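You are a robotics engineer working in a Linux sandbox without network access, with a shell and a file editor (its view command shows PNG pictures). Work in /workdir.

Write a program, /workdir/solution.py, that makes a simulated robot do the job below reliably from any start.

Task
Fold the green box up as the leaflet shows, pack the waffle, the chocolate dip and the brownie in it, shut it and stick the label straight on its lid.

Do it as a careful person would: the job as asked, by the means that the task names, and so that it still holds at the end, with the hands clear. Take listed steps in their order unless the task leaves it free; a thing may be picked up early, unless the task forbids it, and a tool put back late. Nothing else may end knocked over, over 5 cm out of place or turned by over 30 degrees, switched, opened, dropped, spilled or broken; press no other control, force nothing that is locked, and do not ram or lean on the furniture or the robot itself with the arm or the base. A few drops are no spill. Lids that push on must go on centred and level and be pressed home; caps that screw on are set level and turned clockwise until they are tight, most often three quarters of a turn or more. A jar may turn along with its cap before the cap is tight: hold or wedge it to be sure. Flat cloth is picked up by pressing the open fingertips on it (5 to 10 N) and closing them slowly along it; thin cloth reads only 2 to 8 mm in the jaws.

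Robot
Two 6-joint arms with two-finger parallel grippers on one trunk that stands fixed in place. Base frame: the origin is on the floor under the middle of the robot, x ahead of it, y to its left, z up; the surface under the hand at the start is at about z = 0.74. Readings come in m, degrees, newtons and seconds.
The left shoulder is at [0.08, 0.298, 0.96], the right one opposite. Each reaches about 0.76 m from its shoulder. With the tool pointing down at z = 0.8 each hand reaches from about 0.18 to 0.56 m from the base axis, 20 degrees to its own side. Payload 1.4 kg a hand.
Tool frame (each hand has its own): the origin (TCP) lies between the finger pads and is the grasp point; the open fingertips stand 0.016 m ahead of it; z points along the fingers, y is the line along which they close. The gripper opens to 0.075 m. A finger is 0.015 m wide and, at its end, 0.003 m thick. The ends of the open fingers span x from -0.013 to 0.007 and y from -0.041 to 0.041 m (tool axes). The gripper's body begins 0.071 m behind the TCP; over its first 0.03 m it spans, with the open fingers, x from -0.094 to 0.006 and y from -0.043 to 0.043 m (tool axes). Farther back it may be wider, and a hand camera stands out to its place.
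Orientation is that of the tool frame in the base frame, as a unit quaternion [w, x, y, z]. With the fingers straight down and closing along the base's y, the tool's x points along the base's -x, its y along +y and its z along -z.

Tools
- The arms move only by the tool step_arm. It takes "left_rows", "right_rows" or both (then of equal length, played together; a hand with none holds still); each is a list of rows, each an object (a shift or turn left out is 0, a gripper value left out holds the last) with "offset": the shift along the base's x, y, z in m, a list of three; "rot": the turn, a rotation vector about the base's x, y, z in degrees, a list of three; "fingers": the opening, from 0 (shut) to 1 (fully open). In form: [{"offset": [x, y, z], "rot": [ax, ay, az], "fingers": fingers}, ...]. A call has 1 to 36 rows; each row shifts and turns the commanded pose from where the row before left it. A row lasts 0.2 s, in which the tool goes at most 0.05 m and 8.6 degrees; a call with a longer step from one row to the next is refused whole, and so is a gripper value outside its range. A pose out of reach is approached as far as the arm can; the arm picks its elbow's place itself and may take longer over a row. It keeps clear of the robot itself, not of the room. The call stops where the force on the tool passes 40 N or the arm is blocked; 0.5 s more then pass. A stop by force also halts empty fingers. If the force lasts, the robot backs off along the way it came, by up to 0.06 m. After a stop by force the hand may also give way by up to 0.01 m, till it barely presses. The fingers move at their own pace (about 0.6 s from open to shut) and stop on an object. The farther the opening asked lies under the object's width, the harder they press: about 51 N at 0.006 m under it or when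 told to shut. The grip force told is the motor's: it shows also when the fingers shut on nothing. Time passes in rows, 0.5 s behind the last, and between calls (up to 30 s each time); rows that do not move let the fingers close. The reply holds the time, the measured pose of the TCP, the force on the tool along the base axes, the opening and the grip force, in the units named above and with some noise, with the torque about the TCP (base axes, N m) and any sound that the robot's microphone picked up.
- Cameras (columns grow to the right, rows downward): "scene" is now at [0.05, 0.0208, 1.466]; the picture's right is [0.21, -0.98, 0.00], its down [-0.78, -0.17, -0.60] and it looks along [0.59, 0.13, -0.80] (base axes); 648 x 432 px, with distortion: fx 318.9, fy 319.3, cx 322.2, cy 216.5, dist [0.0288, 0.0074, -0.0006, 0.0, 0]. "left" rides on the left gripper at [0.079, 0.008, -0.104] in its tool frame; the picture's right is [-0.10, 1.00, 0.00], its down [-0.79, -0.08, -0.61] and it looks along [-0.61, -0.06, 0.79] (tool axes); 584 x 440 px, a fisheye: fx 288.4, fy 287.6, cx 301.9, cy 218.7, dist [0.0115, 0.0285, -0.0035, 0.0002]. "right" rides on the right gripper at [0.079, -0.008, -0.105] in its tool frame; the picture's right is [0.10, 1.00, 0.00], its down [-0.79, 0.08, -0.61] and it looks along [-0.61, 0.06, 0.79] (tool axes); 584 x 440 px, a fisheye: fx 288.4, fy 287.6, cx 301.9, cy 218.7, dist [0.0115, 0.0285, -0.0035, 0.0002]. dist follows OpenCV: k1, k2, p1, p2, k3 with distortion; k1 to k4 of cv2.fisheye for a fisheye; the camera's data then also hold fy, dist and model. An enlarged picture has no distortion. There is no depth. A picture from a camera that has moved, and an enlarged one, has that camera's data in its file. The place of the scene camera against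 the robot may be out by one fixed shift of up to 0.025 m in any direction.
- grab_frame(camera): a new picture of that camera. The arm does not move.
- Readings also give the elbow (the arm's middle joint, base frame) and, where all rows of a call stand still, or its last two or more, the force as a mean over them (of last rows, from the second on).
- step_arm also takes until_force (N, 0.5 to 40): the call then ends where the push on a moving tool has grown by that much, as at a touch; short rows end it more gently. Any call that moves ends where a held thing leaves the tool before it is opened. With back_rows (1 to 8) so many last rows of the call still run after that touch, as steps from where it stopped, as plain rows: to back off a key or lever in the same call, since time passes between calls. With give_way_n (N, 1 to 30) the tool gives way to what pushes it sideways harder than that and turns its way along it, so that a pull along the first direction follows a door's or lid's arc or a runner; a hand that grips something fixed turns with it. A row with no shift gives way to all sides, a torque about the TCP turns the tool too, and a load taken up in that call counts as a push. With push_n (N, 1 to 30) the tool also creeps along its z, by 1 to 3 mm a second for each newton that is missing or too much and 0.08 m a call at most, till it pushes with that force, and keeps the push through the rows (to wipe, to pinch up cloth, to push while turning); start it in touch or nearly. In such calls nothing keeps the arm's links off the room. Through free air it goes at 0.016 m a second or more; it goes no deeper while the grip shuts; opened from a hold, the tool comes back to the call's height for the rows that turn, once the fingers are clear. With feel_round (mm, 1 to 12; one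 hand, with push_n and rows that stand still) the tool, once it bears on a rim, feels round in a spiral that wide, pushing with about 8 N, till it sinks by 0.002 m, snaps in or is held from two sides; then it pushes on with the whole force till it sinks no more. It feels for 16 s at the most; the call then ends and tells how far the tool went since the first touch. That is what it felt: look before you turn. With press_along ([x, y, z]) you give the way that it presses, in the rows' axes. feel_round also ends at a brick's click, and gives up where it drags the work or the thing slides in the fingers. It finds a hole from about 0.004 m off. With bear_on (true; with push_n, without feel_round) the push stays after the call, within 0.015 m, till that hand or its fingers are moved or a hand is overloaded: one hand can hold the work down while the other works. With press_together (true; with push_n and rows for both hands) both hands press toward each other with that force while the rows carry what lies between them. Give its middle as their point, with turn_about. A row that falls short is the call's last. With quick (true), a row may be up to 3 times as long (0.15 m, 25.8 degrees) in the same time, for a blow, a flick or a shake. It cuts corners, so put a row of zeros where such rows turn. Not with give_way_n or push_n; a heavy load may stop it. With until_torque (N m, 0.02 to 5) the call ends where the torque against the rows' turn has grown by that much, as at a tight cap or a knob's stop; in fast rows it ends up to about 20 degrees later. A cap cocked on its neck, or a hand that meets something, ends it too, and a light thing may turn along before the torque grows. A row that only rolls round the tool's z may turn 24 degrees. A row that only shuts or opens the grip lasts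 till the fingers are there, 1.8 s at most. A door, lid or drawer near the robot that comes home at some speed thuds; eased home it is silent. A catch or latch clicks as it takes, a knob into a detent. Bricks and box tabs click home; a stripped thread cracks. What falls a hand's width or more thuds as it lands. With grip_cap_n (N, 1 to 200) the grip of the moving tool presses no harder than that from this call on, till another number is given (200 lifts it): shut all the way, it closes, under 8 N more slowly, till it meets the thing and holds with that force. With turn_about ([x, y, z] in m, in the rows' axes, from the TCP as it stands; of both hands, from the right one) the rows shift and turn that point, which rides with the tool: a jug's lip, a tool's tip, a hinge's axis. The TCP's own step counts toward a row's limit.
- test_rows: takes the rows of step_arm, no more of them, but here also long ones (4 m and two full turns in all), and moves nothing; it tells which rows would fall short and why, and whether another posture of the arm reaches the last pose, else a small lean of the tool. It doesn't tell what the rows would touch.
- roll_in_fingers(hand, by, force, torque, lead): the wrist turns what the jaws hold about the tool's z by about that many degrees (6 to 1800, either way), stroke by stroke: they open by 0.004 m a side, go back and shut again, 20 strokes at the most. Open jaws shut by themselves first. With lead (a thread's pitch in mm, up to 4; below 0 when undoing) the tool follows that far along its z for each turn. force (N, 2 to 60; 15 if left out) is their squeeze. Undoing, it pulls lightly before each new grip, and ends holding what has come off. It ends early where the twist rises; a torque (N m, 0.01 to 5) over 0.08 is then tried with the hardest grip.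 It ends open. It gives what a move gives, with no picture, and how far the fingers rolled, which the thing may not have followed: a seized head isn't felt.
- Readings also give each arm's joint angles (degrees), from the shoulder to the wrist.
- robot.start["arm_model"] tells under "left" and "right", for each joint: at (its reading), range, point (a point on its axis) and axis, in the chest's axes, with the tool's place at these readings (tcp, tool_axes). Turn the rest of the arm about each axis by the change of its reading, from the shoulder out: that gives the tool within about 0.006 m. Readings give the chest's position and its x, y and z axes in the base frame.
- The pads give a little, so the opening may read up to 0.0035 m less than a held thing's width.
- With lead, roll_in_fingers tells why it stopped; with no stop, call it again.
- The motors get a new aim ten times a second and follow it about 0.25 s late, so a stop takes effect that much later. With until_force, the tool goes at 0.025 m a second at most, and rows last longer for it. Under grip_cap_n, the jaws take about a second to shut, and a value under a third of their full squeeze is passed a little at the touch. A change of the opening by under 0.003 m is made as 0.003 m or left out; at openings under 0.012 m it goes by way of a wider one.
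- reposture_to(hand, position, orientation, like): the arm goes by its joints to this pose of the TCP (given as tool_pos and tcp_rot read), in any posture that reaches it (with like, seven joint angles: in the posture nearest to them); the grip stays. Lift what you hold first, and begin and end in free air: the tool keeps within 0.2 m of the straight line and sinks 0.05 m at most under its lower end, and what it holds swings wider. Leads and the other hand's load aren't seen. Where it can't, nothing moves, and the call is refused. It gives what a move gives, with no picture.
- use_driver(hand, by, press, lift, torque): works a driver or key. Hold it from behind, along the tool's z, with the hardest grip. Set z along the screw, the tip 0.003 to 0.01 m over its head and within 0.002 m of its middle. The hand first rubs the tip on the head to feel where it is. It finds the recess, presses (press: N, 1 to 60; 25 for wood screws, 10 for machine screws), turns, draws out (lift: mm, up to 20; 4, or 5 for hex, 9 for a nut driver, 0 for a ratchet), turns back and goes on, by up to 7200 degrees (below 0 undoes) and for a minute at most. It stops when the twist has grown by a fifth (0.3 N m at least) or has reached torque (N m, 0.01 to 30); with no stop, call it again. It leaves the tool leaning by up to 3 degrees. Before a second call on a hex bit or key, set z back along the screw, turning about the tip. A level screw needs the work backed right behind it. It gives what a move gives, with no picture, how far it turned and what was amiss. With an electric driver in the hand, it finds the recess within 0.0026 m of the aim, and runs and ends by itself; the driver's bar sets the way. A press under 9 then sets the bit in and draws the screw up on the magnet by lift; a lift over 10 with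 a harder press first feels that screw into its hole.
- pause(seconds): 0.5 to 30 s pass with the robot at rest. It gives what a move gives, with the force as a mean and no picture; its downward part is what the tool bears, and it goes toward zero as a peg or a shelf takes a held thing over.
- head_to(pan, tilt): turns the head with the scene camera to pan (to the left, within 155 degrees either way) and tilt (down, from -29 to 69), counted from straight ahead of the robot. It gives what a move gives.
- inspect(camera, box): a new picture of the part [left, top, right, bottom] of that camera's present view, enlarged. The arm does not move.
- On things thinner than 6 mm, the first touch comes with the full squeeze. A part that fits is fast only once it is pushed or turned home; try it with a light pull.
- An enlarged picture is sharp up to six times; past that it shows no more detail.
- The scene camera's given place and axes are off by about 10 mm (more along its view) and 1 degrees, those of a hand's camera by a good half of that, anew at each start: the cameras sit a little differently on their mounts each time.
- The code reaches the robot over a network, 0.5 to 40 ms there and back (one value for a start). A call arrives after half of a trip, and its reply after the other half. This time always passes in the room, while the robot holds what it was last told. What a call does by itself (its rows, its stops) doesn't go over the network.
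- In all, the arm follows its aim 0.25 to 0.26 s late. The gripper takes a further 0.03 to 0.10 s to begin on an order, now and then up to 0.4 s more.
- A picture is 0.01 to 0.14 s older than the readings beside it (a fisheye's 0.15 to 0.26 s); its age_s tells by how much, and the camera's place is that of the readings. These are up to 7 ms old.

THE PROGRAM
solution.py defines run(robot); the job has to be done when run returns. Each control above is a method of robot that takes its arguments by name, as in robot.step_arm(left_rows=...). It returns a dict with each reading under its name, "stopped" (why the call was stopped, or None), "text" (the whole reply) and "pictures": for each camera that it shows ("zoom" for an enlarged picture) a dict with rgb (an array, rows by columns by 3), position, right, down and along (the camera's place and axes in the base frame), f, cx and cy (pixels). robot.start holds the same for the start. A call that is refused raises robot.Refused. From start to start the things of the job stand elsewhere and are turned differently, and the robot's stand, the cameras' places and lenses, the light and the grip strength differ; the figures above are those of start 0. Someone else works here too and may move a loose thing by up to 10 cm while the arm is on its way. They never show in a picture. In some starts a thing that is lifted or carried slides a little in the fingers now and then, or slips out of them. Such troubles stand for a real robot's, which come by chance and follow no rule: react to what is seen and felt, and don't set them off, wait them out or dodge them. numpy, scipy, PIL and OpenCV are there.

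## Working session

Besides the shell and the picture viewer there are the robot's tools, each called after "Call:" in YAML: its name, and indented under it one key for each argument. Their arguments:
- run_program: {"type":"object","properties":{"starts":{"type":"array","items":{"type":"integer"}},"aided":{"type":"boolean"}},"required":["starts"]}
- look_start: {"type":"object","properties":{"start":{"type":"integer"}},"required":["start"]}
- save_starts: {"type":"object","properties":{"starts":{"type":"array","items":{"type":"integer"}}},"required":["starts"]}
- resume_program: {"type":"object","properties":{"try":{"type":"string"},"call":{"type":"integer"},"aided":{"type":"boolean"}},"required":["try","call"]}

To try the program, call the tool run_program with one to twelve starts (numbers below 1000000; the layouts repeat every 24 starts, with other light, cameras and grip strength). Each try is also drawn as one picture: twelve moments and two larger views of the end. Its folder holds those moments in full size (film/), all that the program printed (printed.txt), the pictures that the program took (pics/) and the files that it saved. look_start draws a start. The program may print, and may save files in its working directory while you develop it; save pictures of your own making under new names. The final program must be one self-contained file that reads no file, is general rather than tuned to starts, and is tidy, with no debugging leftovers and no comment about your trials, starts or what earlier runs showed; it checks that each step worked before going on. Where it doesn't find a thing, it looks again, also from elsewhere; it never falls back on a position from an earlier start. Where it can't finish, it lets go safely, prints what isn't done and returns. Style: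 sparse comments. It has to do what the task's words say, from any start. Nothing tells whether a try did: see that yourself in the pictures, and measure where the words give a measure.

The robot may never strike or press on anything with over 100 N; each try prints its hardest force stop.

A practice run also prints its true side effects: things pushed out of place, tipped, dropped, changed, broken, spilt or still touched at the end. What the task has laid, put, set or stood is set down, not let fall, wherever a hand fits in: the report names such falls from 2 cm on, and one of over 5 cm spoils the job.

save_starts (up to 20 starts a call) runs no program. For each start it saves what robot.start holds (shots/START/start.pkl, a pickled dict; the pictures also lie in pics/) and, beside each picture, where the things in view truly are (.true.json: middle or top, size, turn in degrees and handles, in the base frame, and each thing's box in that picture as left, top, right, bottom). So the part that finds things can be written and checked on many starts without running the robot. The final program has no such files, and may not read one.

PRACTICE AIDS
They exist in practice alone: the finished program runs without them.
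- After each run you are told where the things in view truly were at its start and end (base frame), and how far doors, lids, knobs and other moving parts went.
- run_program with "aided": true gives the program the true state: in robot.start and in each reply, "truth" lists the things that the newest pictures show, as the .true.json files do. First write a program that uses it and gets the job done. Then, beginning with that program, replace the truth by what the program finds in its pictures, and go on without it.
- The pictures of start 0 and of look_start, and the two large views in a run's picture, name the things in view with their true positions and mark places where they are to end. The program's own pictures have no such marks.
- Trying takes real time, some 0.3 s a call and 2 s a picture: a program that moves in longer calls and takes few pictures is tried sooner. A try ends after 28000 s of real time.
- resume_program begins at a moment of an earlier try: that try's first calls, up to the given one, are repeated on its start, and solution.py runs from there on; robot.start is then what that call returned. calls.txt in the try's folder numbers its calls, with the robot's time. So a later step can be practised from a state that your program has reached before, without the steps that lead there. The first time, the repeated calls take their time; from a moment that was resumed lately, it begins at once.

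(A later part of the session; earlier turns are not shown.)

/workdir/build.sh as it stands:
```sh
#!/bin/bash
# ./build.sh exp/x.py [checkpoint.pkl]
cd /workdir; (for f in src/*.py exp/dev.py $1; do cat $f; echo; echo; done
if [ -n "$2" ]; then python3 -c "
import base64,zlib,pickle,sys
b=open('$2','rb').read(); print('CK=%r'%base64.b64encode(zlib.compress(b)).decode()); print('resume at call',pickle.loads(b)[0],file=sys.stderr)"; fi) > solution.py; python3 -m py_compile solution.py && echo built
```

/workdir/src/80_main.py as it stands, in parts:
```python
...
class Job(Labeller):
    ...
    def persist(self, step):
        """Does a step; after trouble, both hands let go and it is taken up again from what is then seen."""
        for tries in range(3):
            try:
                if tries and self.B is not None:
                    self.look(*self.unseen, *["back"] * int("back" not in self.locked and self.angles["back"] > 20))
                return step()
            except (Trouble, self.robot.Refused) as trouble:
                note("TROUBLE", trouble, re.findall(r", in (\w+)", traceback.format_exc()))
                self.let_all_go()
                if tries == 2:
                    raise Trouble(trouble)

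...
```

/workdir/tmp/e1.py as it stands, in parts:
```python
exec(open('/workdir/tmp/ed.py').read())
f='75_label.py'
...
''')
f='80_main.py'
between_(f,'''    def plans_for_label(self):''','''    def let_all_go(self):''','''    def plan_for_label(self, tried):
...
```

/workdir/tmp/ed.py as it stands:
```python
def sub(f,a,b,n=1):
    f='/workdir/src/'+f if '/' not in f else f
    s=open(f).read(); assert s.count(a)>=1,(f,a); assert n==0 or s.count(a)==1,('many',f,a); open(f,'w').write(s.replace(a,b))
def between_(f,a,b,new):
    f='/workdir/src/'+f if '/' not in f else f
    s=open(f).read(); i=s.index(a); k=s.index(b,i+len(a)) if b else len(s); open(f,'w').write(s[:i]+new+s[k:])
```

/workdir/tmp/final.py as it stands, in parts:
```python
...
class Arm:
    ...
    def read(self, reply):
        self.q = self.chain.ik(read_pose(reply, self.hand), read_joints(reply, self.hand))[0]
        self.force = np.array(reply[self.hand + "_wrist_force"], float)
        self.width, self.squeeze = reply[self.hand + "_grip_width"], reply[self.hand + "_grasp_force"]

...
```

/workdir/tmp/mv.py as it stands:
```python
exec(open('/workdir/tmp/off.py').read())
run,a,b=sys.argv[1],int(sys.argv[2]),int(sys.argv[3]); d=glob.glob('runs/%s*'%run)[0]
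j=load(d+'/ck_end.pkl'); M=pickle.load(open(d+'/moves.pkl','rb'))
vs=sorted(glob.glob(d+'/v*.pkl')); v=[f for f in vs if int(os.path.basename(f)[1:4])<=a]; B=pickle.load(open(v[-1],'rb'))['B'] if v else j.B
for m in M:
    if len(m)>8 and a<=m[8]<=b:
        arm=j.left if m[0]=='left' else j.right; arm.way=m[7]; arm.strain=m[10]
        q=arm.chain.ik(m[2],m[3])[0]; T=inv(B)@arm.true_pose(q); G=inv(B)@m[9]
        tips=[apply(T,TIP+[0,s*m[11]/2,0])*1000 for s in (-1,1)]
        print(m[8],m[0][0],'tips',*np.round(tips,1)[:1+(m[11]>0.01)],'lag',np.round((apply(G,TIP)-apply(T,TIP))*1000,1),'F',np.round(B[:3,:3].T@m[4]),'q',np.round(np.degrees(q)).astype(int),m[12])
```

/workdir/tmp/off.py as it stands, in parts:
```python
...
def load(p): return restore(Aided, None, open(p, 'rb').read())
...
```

View /workdir/tmp/out.jpg

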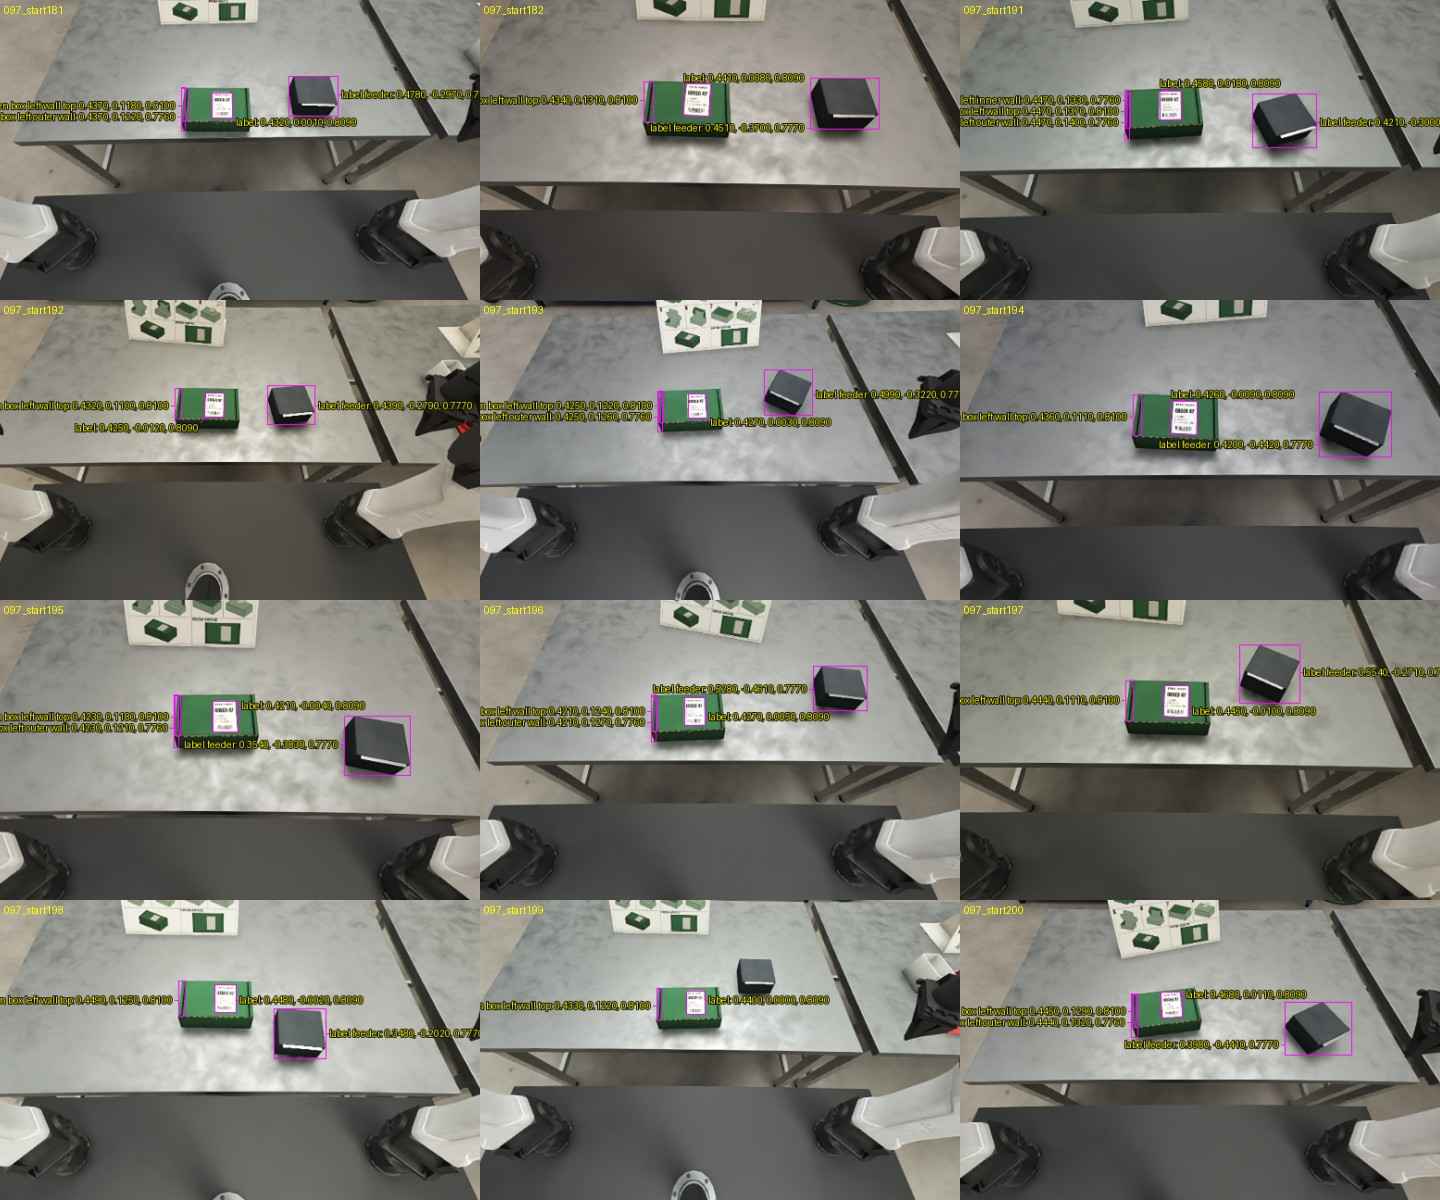

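```bash
cd /workdir; cat > tmp/lab.py <<'E'
import sys,glob,pickle,numpy as np
for d in sorted(glob.glob('/workdir/runs/%s_start*'%sys.argv[1])):
    fs=sorted(glob.glob(d+'/v*.pkl'),key=lambda f:int(f.split('_')[-1][:-4]))
    if not fs: continue
    K=pickle.load(open(fs[-1],'rb'))['known']; b=K['green box']; a=np.radians(b['yaw']); R=np.array([[np.cos(a),np.sin(a)],[-np.sin(a),np.cos(a)]])
    s=''
    for k in ('label','waffle','chocolate dip','brownie'):
        t=K[k]; p=R@(np.array(t['centre'])-b['centre'])[:2]*1000
        s+=' %s(%.0f,%.0f,%.0f) %+.0f t%s |'%(k[0],*p,t['centre'][2]*1000-740,((t['yaw']-b['yaw']+90)%180-90)*(k[0]!='c'),t['tilt'])
    print(d[-3:],'age',K['label']['call']-b['call'],s,' '.join('%.0f'%K[k]['now'] for k in ('left wall top','right wall top','lid','tuck flap')))
E
python3 tmp/lab.py 097; python3 tmp/lab.py 094; for a in "097_start191 88 96" "094_start190 87 94"; do OMP_NUM_THREADS=1 python3 tmp/mv.py $a; done
```

```text
181 age 0  l(17,-2,69) +0 t2 | w(-7,32,12) +0 t0 | c(41,-23,11) -0 t0 | b(-35,-20,11) -1 t0 | 88 84 91 89
182 age 0  l(23,8,69) -2 t2 | w(-3,33,12) +1 t0 | c(56,-21,11) +0 t0 | b(-33,-21,11) +0 t0 | 86 89 91 88
191 age 0  l(19,5,69) -2 t2 | w(-6,32,12) +0 t0 | c(54,-22,11) +0 t0 | b(-30,-18,11) +0 t0 | 87 88 91 89
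192 age 0  l(22,-6,69) -2 t2 | w(-9,31,12) +1 t0 | c(45,-20,13) +0 t4 | b(-34,-21,11) +0 t0 | 87 89 91 89
193 age 0  l(19,-3,69) -1 t2 | w(-4,32,12) +0 t0 | c(48,-24,11) +0 t0 | b(-33,-18,11) -1 t0 | 89 87 91 89
194 age 0  l(20,-2,69) +0 t2 | w(-11,31,12) +0 t0 | c(46,-22,11) +0 t0 | b(-37,-19,11) +0 t0 | 90 89 91 88
195 age 0  l(22,-4,69) +1 t2 | w(-6,31,12) +0 t0 | c(47,-23,11) -0 t0 | b(-33,-19,11) +0 t0 | 89 86 91 89
196 age 0  l(19,0,70) -2 t3 | w(-2,31,12) +0 t0 | c(48,-21,13) -0 t4 | b(-32,-19,11) +0 t0 | 87 88 91 89
197 age 0  l(20,2,69) -1 t2 | w(-13,32,12) +0 t0 | c(43,-22,11) -0 t0 | b(-34,-19,11) +0 t0 | 87 89 91 89
198 age 0  l(27,1,69) -1 t2 | w(-5,32,12) +0 t0 | c(47,-19,13) -0 t4 | b(-33,-19,11) +0 t0 | 88 89 91 89
199 age 0  l(21,2,69) +1 t2 | w(-9,31,12) +1 t0 | c(43,-20,13) +0 t4 | b(-34,-20,11) +1 t0 | 82 88 91 89
200 age 0  l(20,6,69) -2 t2 | w(2,7,12) -9 t0 | c(49,-20,13) +0 t4 | b(-36,-20,11) +0 t0 | 89 88 91 88
178 age 0  l(18,-4,69) +0 t2 | w(-6,31,12) +0 t0 | c(51,-23,11) -0 t0 | b(-34,-19,11) +0 t0 | 90 88 91 88
180 age 0  l(19,-1,70) +0 t3 | w(-14,32,12) +0 t0 | c(47,-20,13) -0 t4 | b(-33,-19,11) +0 t0 | 90 90 91 88
181 age 0  l(22,-1,69) -1 t2 | w(-2,33,12) +1 t0 | c(52,-18,13) -0 t4 | b(-31,-19,11) +1 t0 | 86 89 91 89
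183 age 0  l(354,-236,75) -28 t0 | w(-41,373,9) -33 t0 | c(-433,73,8) -0 t0 | b(-403,-31,8) +55 t0 | 90 89 -1 -1
184 age 0  l(22,-5,69) +0 t3 | w(-16,31,12) +1 t0 | c(46,-19,13) +0 t4 | b(-36,-20,11) +0 t0 | 92 88 91 89
185 age 0  l(16,2,69) -1 t2 | w(-7,32,12) +0 t0 | c(41,-25,11) -0 t0 | b(-36,-20,11) +0 t0 | 89 88 91 88
186 age 0  l(23,-6,69) +0 t2 | w(-3,32,12) +1 t0 | c(40,-23,11) -0 t0 | b(-35,-20,11) +0 t0 | 89 90 91 89
187 age 0  l(17,-3,69) +1 t2 | w(-13,32,12) +0 t0 | c(45,-22,11) -0 t0 | b(-38,-19,11) +0 t0 | 87 88 91 88
188 age 0  l(23,-1,69) -1 t2 | w(-8,32,12) +0 t0 | c(47,-20,13) +0 t4 | b(-34,-20,11) +0 t0 | 88 89 91 89
189 age 0  l(16,-2,69) +0 t2 | w(-10,31,12) +0 t0 | c(45,-23,11) -0 t0 | b(-34,-20,11) +0 t0 | 92 91 91 89
190 age 0  l(24,-0,69) -2 t2 | w(-2,33,12) -1 t0 | c(49,-23,11) +0 t0 | b(-33,-20,11) +0 t0 | 89 93 91 89
89 l tips [132.  -90.   19.1] lag [-4.  -2.   5.9] F [-0. -1.  1.] q [ 7 47 87 39 73  7]  oF1
89 r tips [ 85.9 139.3  21.1] lag [-3.9 -9.3  3.9] F [-0. -0.  1.] q [35 47 88 40 71 32]  oF2
90 l tips [130.  -91.2   0.2] lag [-2.  -0.8 -0.2] F [-0. -0.  1.] q [ 7 49 88 35 74  7]  oF2
90 r tips [ 84.2 133.5   1.1] lag [-2.2 -3.5 -1.1] F [-0.  0.  2.] q [35 49 90 35 71 32]  oF1
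91 l tips [129.5 -92.6  -0.9] lag [-1.5  0.6  0.9] F [ 1.  1. 16.] q [ 7 50 88 35 74  7]  oF15
91 r tips [ 82.7 132.5  -0.8] lag [-0.7 -2.5  0.8] F [ 1.  2. 15.] q [35 49 90 34 72 31]  oF16
92 l tips [ 168.1 -124.5   -0.5] lag [ 4.5 -5.2  0.5] F [-5.  2. 10.] q [-1 48 90 36 71  0]  oF16
92 r tips [113.4 105.4  -0.5] lag [ 12.4 -10.1   0.5] F [-5.  6. 14.] q [40 55 78 42 73 37]  oF11
93 l tips [ 187.2 -113.     1.1] lag [16.8 11.7 -1.1] F [-5. -5. 10.] q [  0  41 104  26  72   0]  oF13
93 r tips [111.6 106.5  -0.7] lag [ 2.7 -2.8  0.7] F [ 2. -4. 12.] q [39 52 83 37 74 36]  oF12
94 l tips [ 203.7 -100.5    0. ] lag [30.6 49.9 -0. ] F [1. 1. 0.] q [ -1  39 109  24  72   0]  oF4
94 r tips [109.3 109.5   2.1] lag [-25.4   9.5  -2.1] F [-0.  4. -1.] q [38 51 85 35 72 35]  oF1
95 l tips [205.  -97.8  -0.8] lag [-0.5 -0.3 -0.1] F [1. 2. 1.] q [ -1  39 108  25  72   0]  oF4
96 l tips [198.7 -90.9   3.3] [206.1 -99.6  -0.4] lag [ 2.1 -2.9 -2.3] F [2. 2. 1.] q [  0  39 108  25  71   0]  oF4
87 l tips [ -82.4 -128.4   19.7] lag [-5.6 11.4  5.3] F [-0. -0.  1.] q [15 48 85 38 76 16]  oF2
87 r tips [180.   46.   22.9] lag [-5.   0.   2.1] F [-0. -1.  2.] q [ 18  37 108  41  71  15]  oF1
88 l tips [ -90.5 -118.4    0.8] lag [ 2.5  1.4 -0.8] F [-1. -1.  2.] q [15 50 85 33 75 16]  oF2
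88 r tips [177.8  45.6   0.5] lag [-2.8  0.4 -0.5] F [-0. -0.  2.] q [ 18  40 109  36  71  16]  oF2
89 l tips [ -91.6 -118.1   -0.4] lag [3.6 1.1 0.4] F [-0.  1. 14.] q [15 51 86 33 76 16]  oF14
89 r tips [177.7  46.2  -0.4] lag [-2.7 -0.2  0.4] F [-0. -0. 14.] q [ 18  41 109  36  72  15]  oF14
90 l tips [ -64.4 -154.4   -0.4] lag [ 8.6 -5.3  0.4] F [-4.  5. 10.] q [ 13  42 102  25  75  15]  oF10
90 r tips [165.5  67.3  -0.6] lag [-7.2  3.7  0.6] F [ 2. -5.  8.] q [ 15  40 108  34  73  14]  oF11
91 l tips [ -26.7 -185.9   -0.9] lag [16.8 -5.6  0.9] F [-4.  2.  8.] q [ 14  40 107  29  74  13]  oF16
91 r tips [145.5  84.6  -1.4] lag [-25.7  10.3   1.4] F [ 7. -3. 14.] q [ 14  42 104  34  74  15]  oF9
92 l tips [  -8.6 -194.4   -0.6] lag [ 44.6 -11.4   0.6] F [0. 1. 0.] q [ 15  38 111  28  74  13]  oF4
92 r tips [121.4  97.2   0.5] lag [-61.6  17.   -0.5] F [-2.  2.  3.] q [14 45 97 37 74 15]  oF1
93 l tips [  -6.9 -195.    -1.7] lag [0.3 0.1 0.1] F [ 0.  0. -0.] q [ 15  38 111  28  74  13]  oF3
94 l tips [  -2.7 -188.2    1. ] [  -8.7 -197.8   -2.4] lag [-0.9 -1.9 -0.9] F [-1.  0.  2.] q [ 15  38 111  28  73  14]  oF2
```

```bash
cd /workdir && cat src/75_label.py; sed -n 60,114p src/36_things.py
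```

```text
# ---------------------------------------------------------------- the label

STICK_AT = pose([0.02, -0.004, LID_TOP])
FINGER_BACKS = np.array([(x, s * (3 + b / 4), 16 - b) for s in (-1, 1) for b in range(0, 88, 6) for x in (7, -1 - 0.9 * b)]
                        + [(x, s * 43, z) for s in (-1, 1) for x in range(-94, 7, 20) for z in (-71, -101)]) / 1000


def nip(style, v, z):
    """Jaws across the label's faces: tilted about its width by one angle, and turned in that plane by the other."""
    tilt, turn, side = style
    along = rx(-tilt) @ rz(turn) @ [0, 1, 0]
    return tool(mm(turn / 6, v, z), along, side * np.cross(rx(-tilt)[:, 2], along))


def laying_height(style):
    """How near the lid the fingertips can come before another part of the hand meets the box, in mm."""
    P = apply(STICK_AT @ nip(style, -26, 0), FINGER_BACKS)
    over = (np.abs(P[:, 0]) < 0.11) & (np.abs(P[:, 1]) < 0.068)
    return max(20, 1000 * (LID_TOP - P[over, 2].min()) + 4)


def unrolling(B, style):
    """The pinch over a box at B: well above it, from where the label's far end touches down to the lowest, and drawn off."""
    low, (ahead, up) = laying_height(style), polar(style[0] + 5, 78)
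    places = [(np.interp(z, [10, up - 10, up], [-33, 38 - ahead, 45 - ahead]), z) for z in (up + 12, *np.linspace(up, low, 6))]
    return [B @ STICK_AT @ nip(style, v, z) for v, z in places + [(-62, low + 6)]]


def fits_feeder(style):
    """Whether the open jaws come to the label with one finger over it and one under it, clear of the feeder."""
    for back in (0, 10, 20, 30):
        T = nip(style, -33, 2) @ pose(mm(0, 0, -back))
        for s in (-1, 1):
            P = apply(T, (FINGER + [0, 0.021, 0]) * [1, s, 1])
            if (((distance(np.eye(4), LABEL + 0.004, P) < 0) & (np.sign(s * T[2, 1]) * P[:, 2] < 0.003)).any()
                    or ((distance(inv(LABEL_ON_FEEDER), FEEDER + 0.008, P) < 0) & (P[:, 2] < 0.005)).any()):
                return False
    return True


class Labeller(Shutter):
    def label_plans(self, B):
        """Each is a rating, an arm, its pinch at the feeder and the like pinch on a box at B."""
        box = cKDTree(box_points(B, SHUT))

        def taking(arm, style):
            T = self.label @ nip(style, -33, 2)
            least = 12 if fits_feeder(style) else -1000
            for T in (T, T @ pose(mm(0, 0, -30)), self.label @ nip(style, -10, 75)):
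                if least > -4:
                    q, ease = arm.comfort(T)
                    least = min(least, ease, 1000 * arm.room(q, box).min() - 14)
            reach = np.linalg.norm(apply(T, mm(0, 0, -150)) - arm.chain.points[1])
            return least - 0.4 * abs(style[0] - 35) - 250 * max(0, reach - 0.52) if least > -4 else -1000

        def laying(arm, style):
            low, least = laying_height(style), 12
            for place in ((-12, 70), (-26, low), (-62, low + 6)):
                if least > -4:
                    least = min(least, arm.comfort(B @ STICK_AT @ nip(style, *place))[1])
            return least + 5 - 0.6 * low - 0.7 * abs(style[0] - 38) if least > -4 else -1000

        for arm, turn, side in product(self.arms, range(-75, 76, 15), (1, -1)):
            ease, take = max((taking(arm, style), style) for tilt in (20, 30, 40, 50, 60) for style in [(tilt, turn, side)])
            if ease > -500:
                for lay in ((tilt, turn, side) for tilt in (35, 42, 50, 60)):
                    yield ease + laying(arm, lay), arm, take, lay

    def best_plan(self, B, tried):
        """Plans count for less where they have failed before, or leave the other hand little room to pin the label."""
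        plans = [(rating - sum(3 + 4 * (t == take) for a, t in tried if a is arm), arm, take, lay)
                 for rating, arm, take, lay in self.label_plans(B)]
        best, pins = (-500, None, None, None), {arm: self.pinnings(self.other(arm), B)[::3] for arm in self.arms}
        for rating, arm, take, lay in sorted(plans, key=lambda plan: -plan[0])[:20]:
            if rating > best[0] + 1:
                room = [self.room_to_pin(arm, unrolling(B, lay), T) for T in pins[arm]]
                note("plan", rating, arm.hand, take, lay, sum(room), len(room))
                if any(room):
                    best = max(best, (rating - 25 * (1 - np.mean(room)) ** 2, arm, take, lay), key=lambda plan: plan[0])
        return best

    def nudge(self, arm):
        """Turns the shut box by some 12 degrees, with a push on this arm's end of its front wall."""
        def tip(v):
            return self.at((arm.side * 80, v, 32), (-arm.side * 0.2, tan(25), -1), (arm.side, 0, 0))

        self.approach(arm, tip(-84), 0.0, tolerance=0.003)
        self.go({arm: tip(-36)}, step=0.005, loads={arm: self.force(0, 1.5, 0)})
        self.go({arm: [tip(-60), raised(tip(-70), 0.07)]}, step=0.012, loads={arm: np.zeros(3)})

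    def peel_label(self, arm, style):
        ready = nip(style, -33, 2) @ pose(mm(0, 0, -30))
        up = np.clip(0.09 - (ready @ arm.mount)[2, 3], 0.01, 0.11)
        self.approach(arm, raised(self.label @ ready, up), 0.56, clear=0.12, tolerance=None)
        if not self.look_at_label(arm) and self.attempt < 3:
            raise Trouble("the label is not where it was seen")
        self.go({arm: self.label @ ready}, step=0.012, tolerance=0.003)
        self.go({arm: self.label @ nip(style, -33, 2)}, step=0.006, tolerance=0.001)
        if np.linalg.norm(arm.lag) > 0.006:
            raise Stopped("the jaws don't get to the label")
        self.grip(arm, 0.0, grip_cap_n=20)
        self.go({arm: [self.label @ nip(style, v, z) for v, z in ((-31, 12), (-26, 25), (-18, 45), (-10, 75))]}, step=0.006)
        if self.look_at_label(arm):
            raise Trouble("the label has stayed on the feeder")

    def pinnings(self, arm, B):
        """Poses in which this arm's fingertips can press on the label's far half."""
        s = arm.side
        poses = [B @ STICK_AT @ tool(mm(s * 6, 29, 0), (-s * out, ahead, -1), camera) for ahead in (0, -0.3, 0.3)
                 for out in (0.6, 0.9, 1.3) for camera in ((s, 0, 0), (s, -1, 0), (0, -1, 0), (-s, -1, 0))]
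        return [T for T in poses if arm.comfort(T)[1] > 4]

    def room_to_pin(self, arm, poses, T):
        over, *_, laid, off = poses
        other, free = self.other(arm), (0, 0, 0)
        return self.allowed([(arm, over, free), (arm, laid, free), (other, shifted(T, [0, -0.12 * other.side, 0.06]), free),
                             (other, raised(T, 0.05), free), (other, raised(T, 0.02), free), (other, shifted(T, [-0.004, 0, 0]), (0, 0, -8))]
                            + [(arm, raised(blend(laid, off, k), up), free) for k in (0, 0.5, 1) for up in (0.022, 0)])

    def lay_label(self, arm, style, tries):
        """Touches the far end down and unrolls the label; the other hand pins it while the fingers are drawn off its glue."""
        other = self.other(arm)
        over, *down, laid, off = poses = unrolling(self.B, style)
        choices = self.pinnings(other, self.B)
        pins = [*islice((T for T in choices if self.room_to_pin(arm, poses, T)), 3 + 3 * tries)][-3:] or choices[tries::4][:3]
        self.grip(arm, 0.0, grip_cap_n=20)
        self.approach(arm, over, None, clear=0.12, tolerance=0.001)
        self.trace("over", arm)
        self.go({arm: down + [laid]}, step=0.004, tolerance=0.001)
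        self.trace("laid", arm)
        if not any(self.trying(self.press_on, other, T) for T in pins):
            return self.go({arm: down[::-1] + [over]}, step=0.006)
        self.trace("pinned", other)
        with suppress(Stopped):
            self.play({arm: [raised(laid, 0.003)] * 3}, 0.13, grip_cap_n=200)
            self.go({arm: off}, step=0.004, skips=2)
        self.trace("off", arm)
        self.let_go(other, 0.025)
        self.go({other: shifted(other.goal, self.force(other.side * 0.08, 0, 0.02))})
        if np.linalg.norm(apply(arm.T, TIP) - apply(off, TIP)) > 0.015:
            self.go({arm: off}, 0.13, step=0.004)

    def press_on(self, arm, T):
        self.approach(arm, raised(T, 0.004), 0.0, clear=LID_TOP + 0.03, tolerance=None)
        self.go({arm: T}, step=0.004, loads={arm: [0, 0, -3]})
        self.bear({arm: [0, 0, -7]}, 3)
        if np.linalg.norm(arm.lag) > 0.015:
            raise Stopped("the fingertips don't get to the label")

    def rub_label(self, arm):
        for u, v in ((0, 30), (0, 0), (-15, -33), (15, -33)):
            self.press_on(arm, self.label @ tool(mm(u, v, 0), (-0.3, 0.15, -1), (0, -1, 0)))
            self.let_go(arm, 0.025)
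MARKS = {
    "waffle": Mark([oblong(-58.5, -32.3, -26, 26), oblong(32.3, 58.5, -26, 26)], 0.017, 0.0025, range(0, 180, 10)),
    "chocolate dip": Mark([mm(*[(*polar(a, 26), 0) for a in range(0, 360, 15)])], 0.017, 0.014, [0]),
    "brownie": Mark([oblong(-30.6, 30.6, -20.7, 20.7)], 0.016, 0.0115, range(0, 180, 15)),
    "label": Mark([oblong(-30, 30, -45, 45)], 0, 0, range(0, 180, 8)),
}


def between(layer, low, high):
    return np.clip((layer - low) / (high - low), 0, 1)


def food_layer(view, name):
    hue = between(view.yellowness, 0.14, 0.26) if name == "waffle" else between(view.yellowness, 0.35, 0.25)
    return between(view.warmth, 0.04, 0.16) * hue


def find_food(view, where):
    """The places of the foods that show; the two brown ones are told apart by their outlines."""
    def free(P):
        return np.all([where(P)] + [distance(F, FOOD[name], P) > 0.015 for name, F in food.items()], 0)

    def find(name):
        mark = MARKS[name]
        return (*find_shape(view, food_layer(view, name), TABLE + mark.top, mark.patches, mark.turns, free), name)

    food = {}
    for names in (["waffle"], *[["chocolate dip", "brownie"]] * 2):
        match, F, name = max((find(name) for name in names if name not in food), key=lambda f: f[0])
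        if match > 0.42:
            food[name] = MARKS[name].fit(view, food_layer(view, name), F)[1]
    return food


def paper_layer(view, P):
    """Brightness, with print wiped out that is as fine as the label's near the point P."""
    fine = 0.005 * view.f[0] / np.linalg.norm(P - view.T[:3, 3])
    return np.log(cv2.morphologyEx(view.light, cv2.MORPH_CLOSE, square(2 * int(fine / 2) + 3)) + 10)


def find_label(view, where):
    """The label's place on its feeder, whose dark top goes round its far half; None if it isn't there."""
    dark = between(paper_layer(view, [0.45, 0, TABLE]) - np.log(view.grey + 10), -0.15, -0.45)
    top = [oblong(-55, -32, 0, 90), oblong(32, 55, 0, 90), oblong(-32, 32, 48, 90)]
    match, F = find_shape(view, dark, TABLE + FEEDER[2], top, range(0, 360, 6), where, [oblong(-29, 29, -44, 44)])
    return MARKS["label"].fit(view, paper_layer(view, F[:3, 3]), raised(F, FEEDER[2]))[1] if match > 0.65 else None


def table_edge(view, axis, places, across):
    """Where a straight edge first shows on the table's plane, going along this axis."""
    P = grid(places, across).reshape(len(places), len(across), 3)[..., [axis, 1 - axis, 2]]
    pixels = view.project(P + [0, 0, TABLE])
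    steps = [np.abs(np.gradient(view.sample(layer, pixels), axis=0)) for layer in (np.log(view.light + 10), 3 * view.yellowness)]
    step = np.median(sum(steps) * view.within(pixels), 1)
    return places[np.argmax(step > 0.45 * step.max())] if step.max() > 0.025 else places[-1]
```

```bash
cd /workdir && python3 - <<'E'
exec(open('/workdir/tmp/ed.py').read())
sub('80_main.py','except (Trouble, self.robot.Refused) as trouble:','except (Trouble, self.robot.Refused, ValueError, LookupError, cv2.error) as trouble:')
E
./build.sh exp/eye.py
```

```text
built
```

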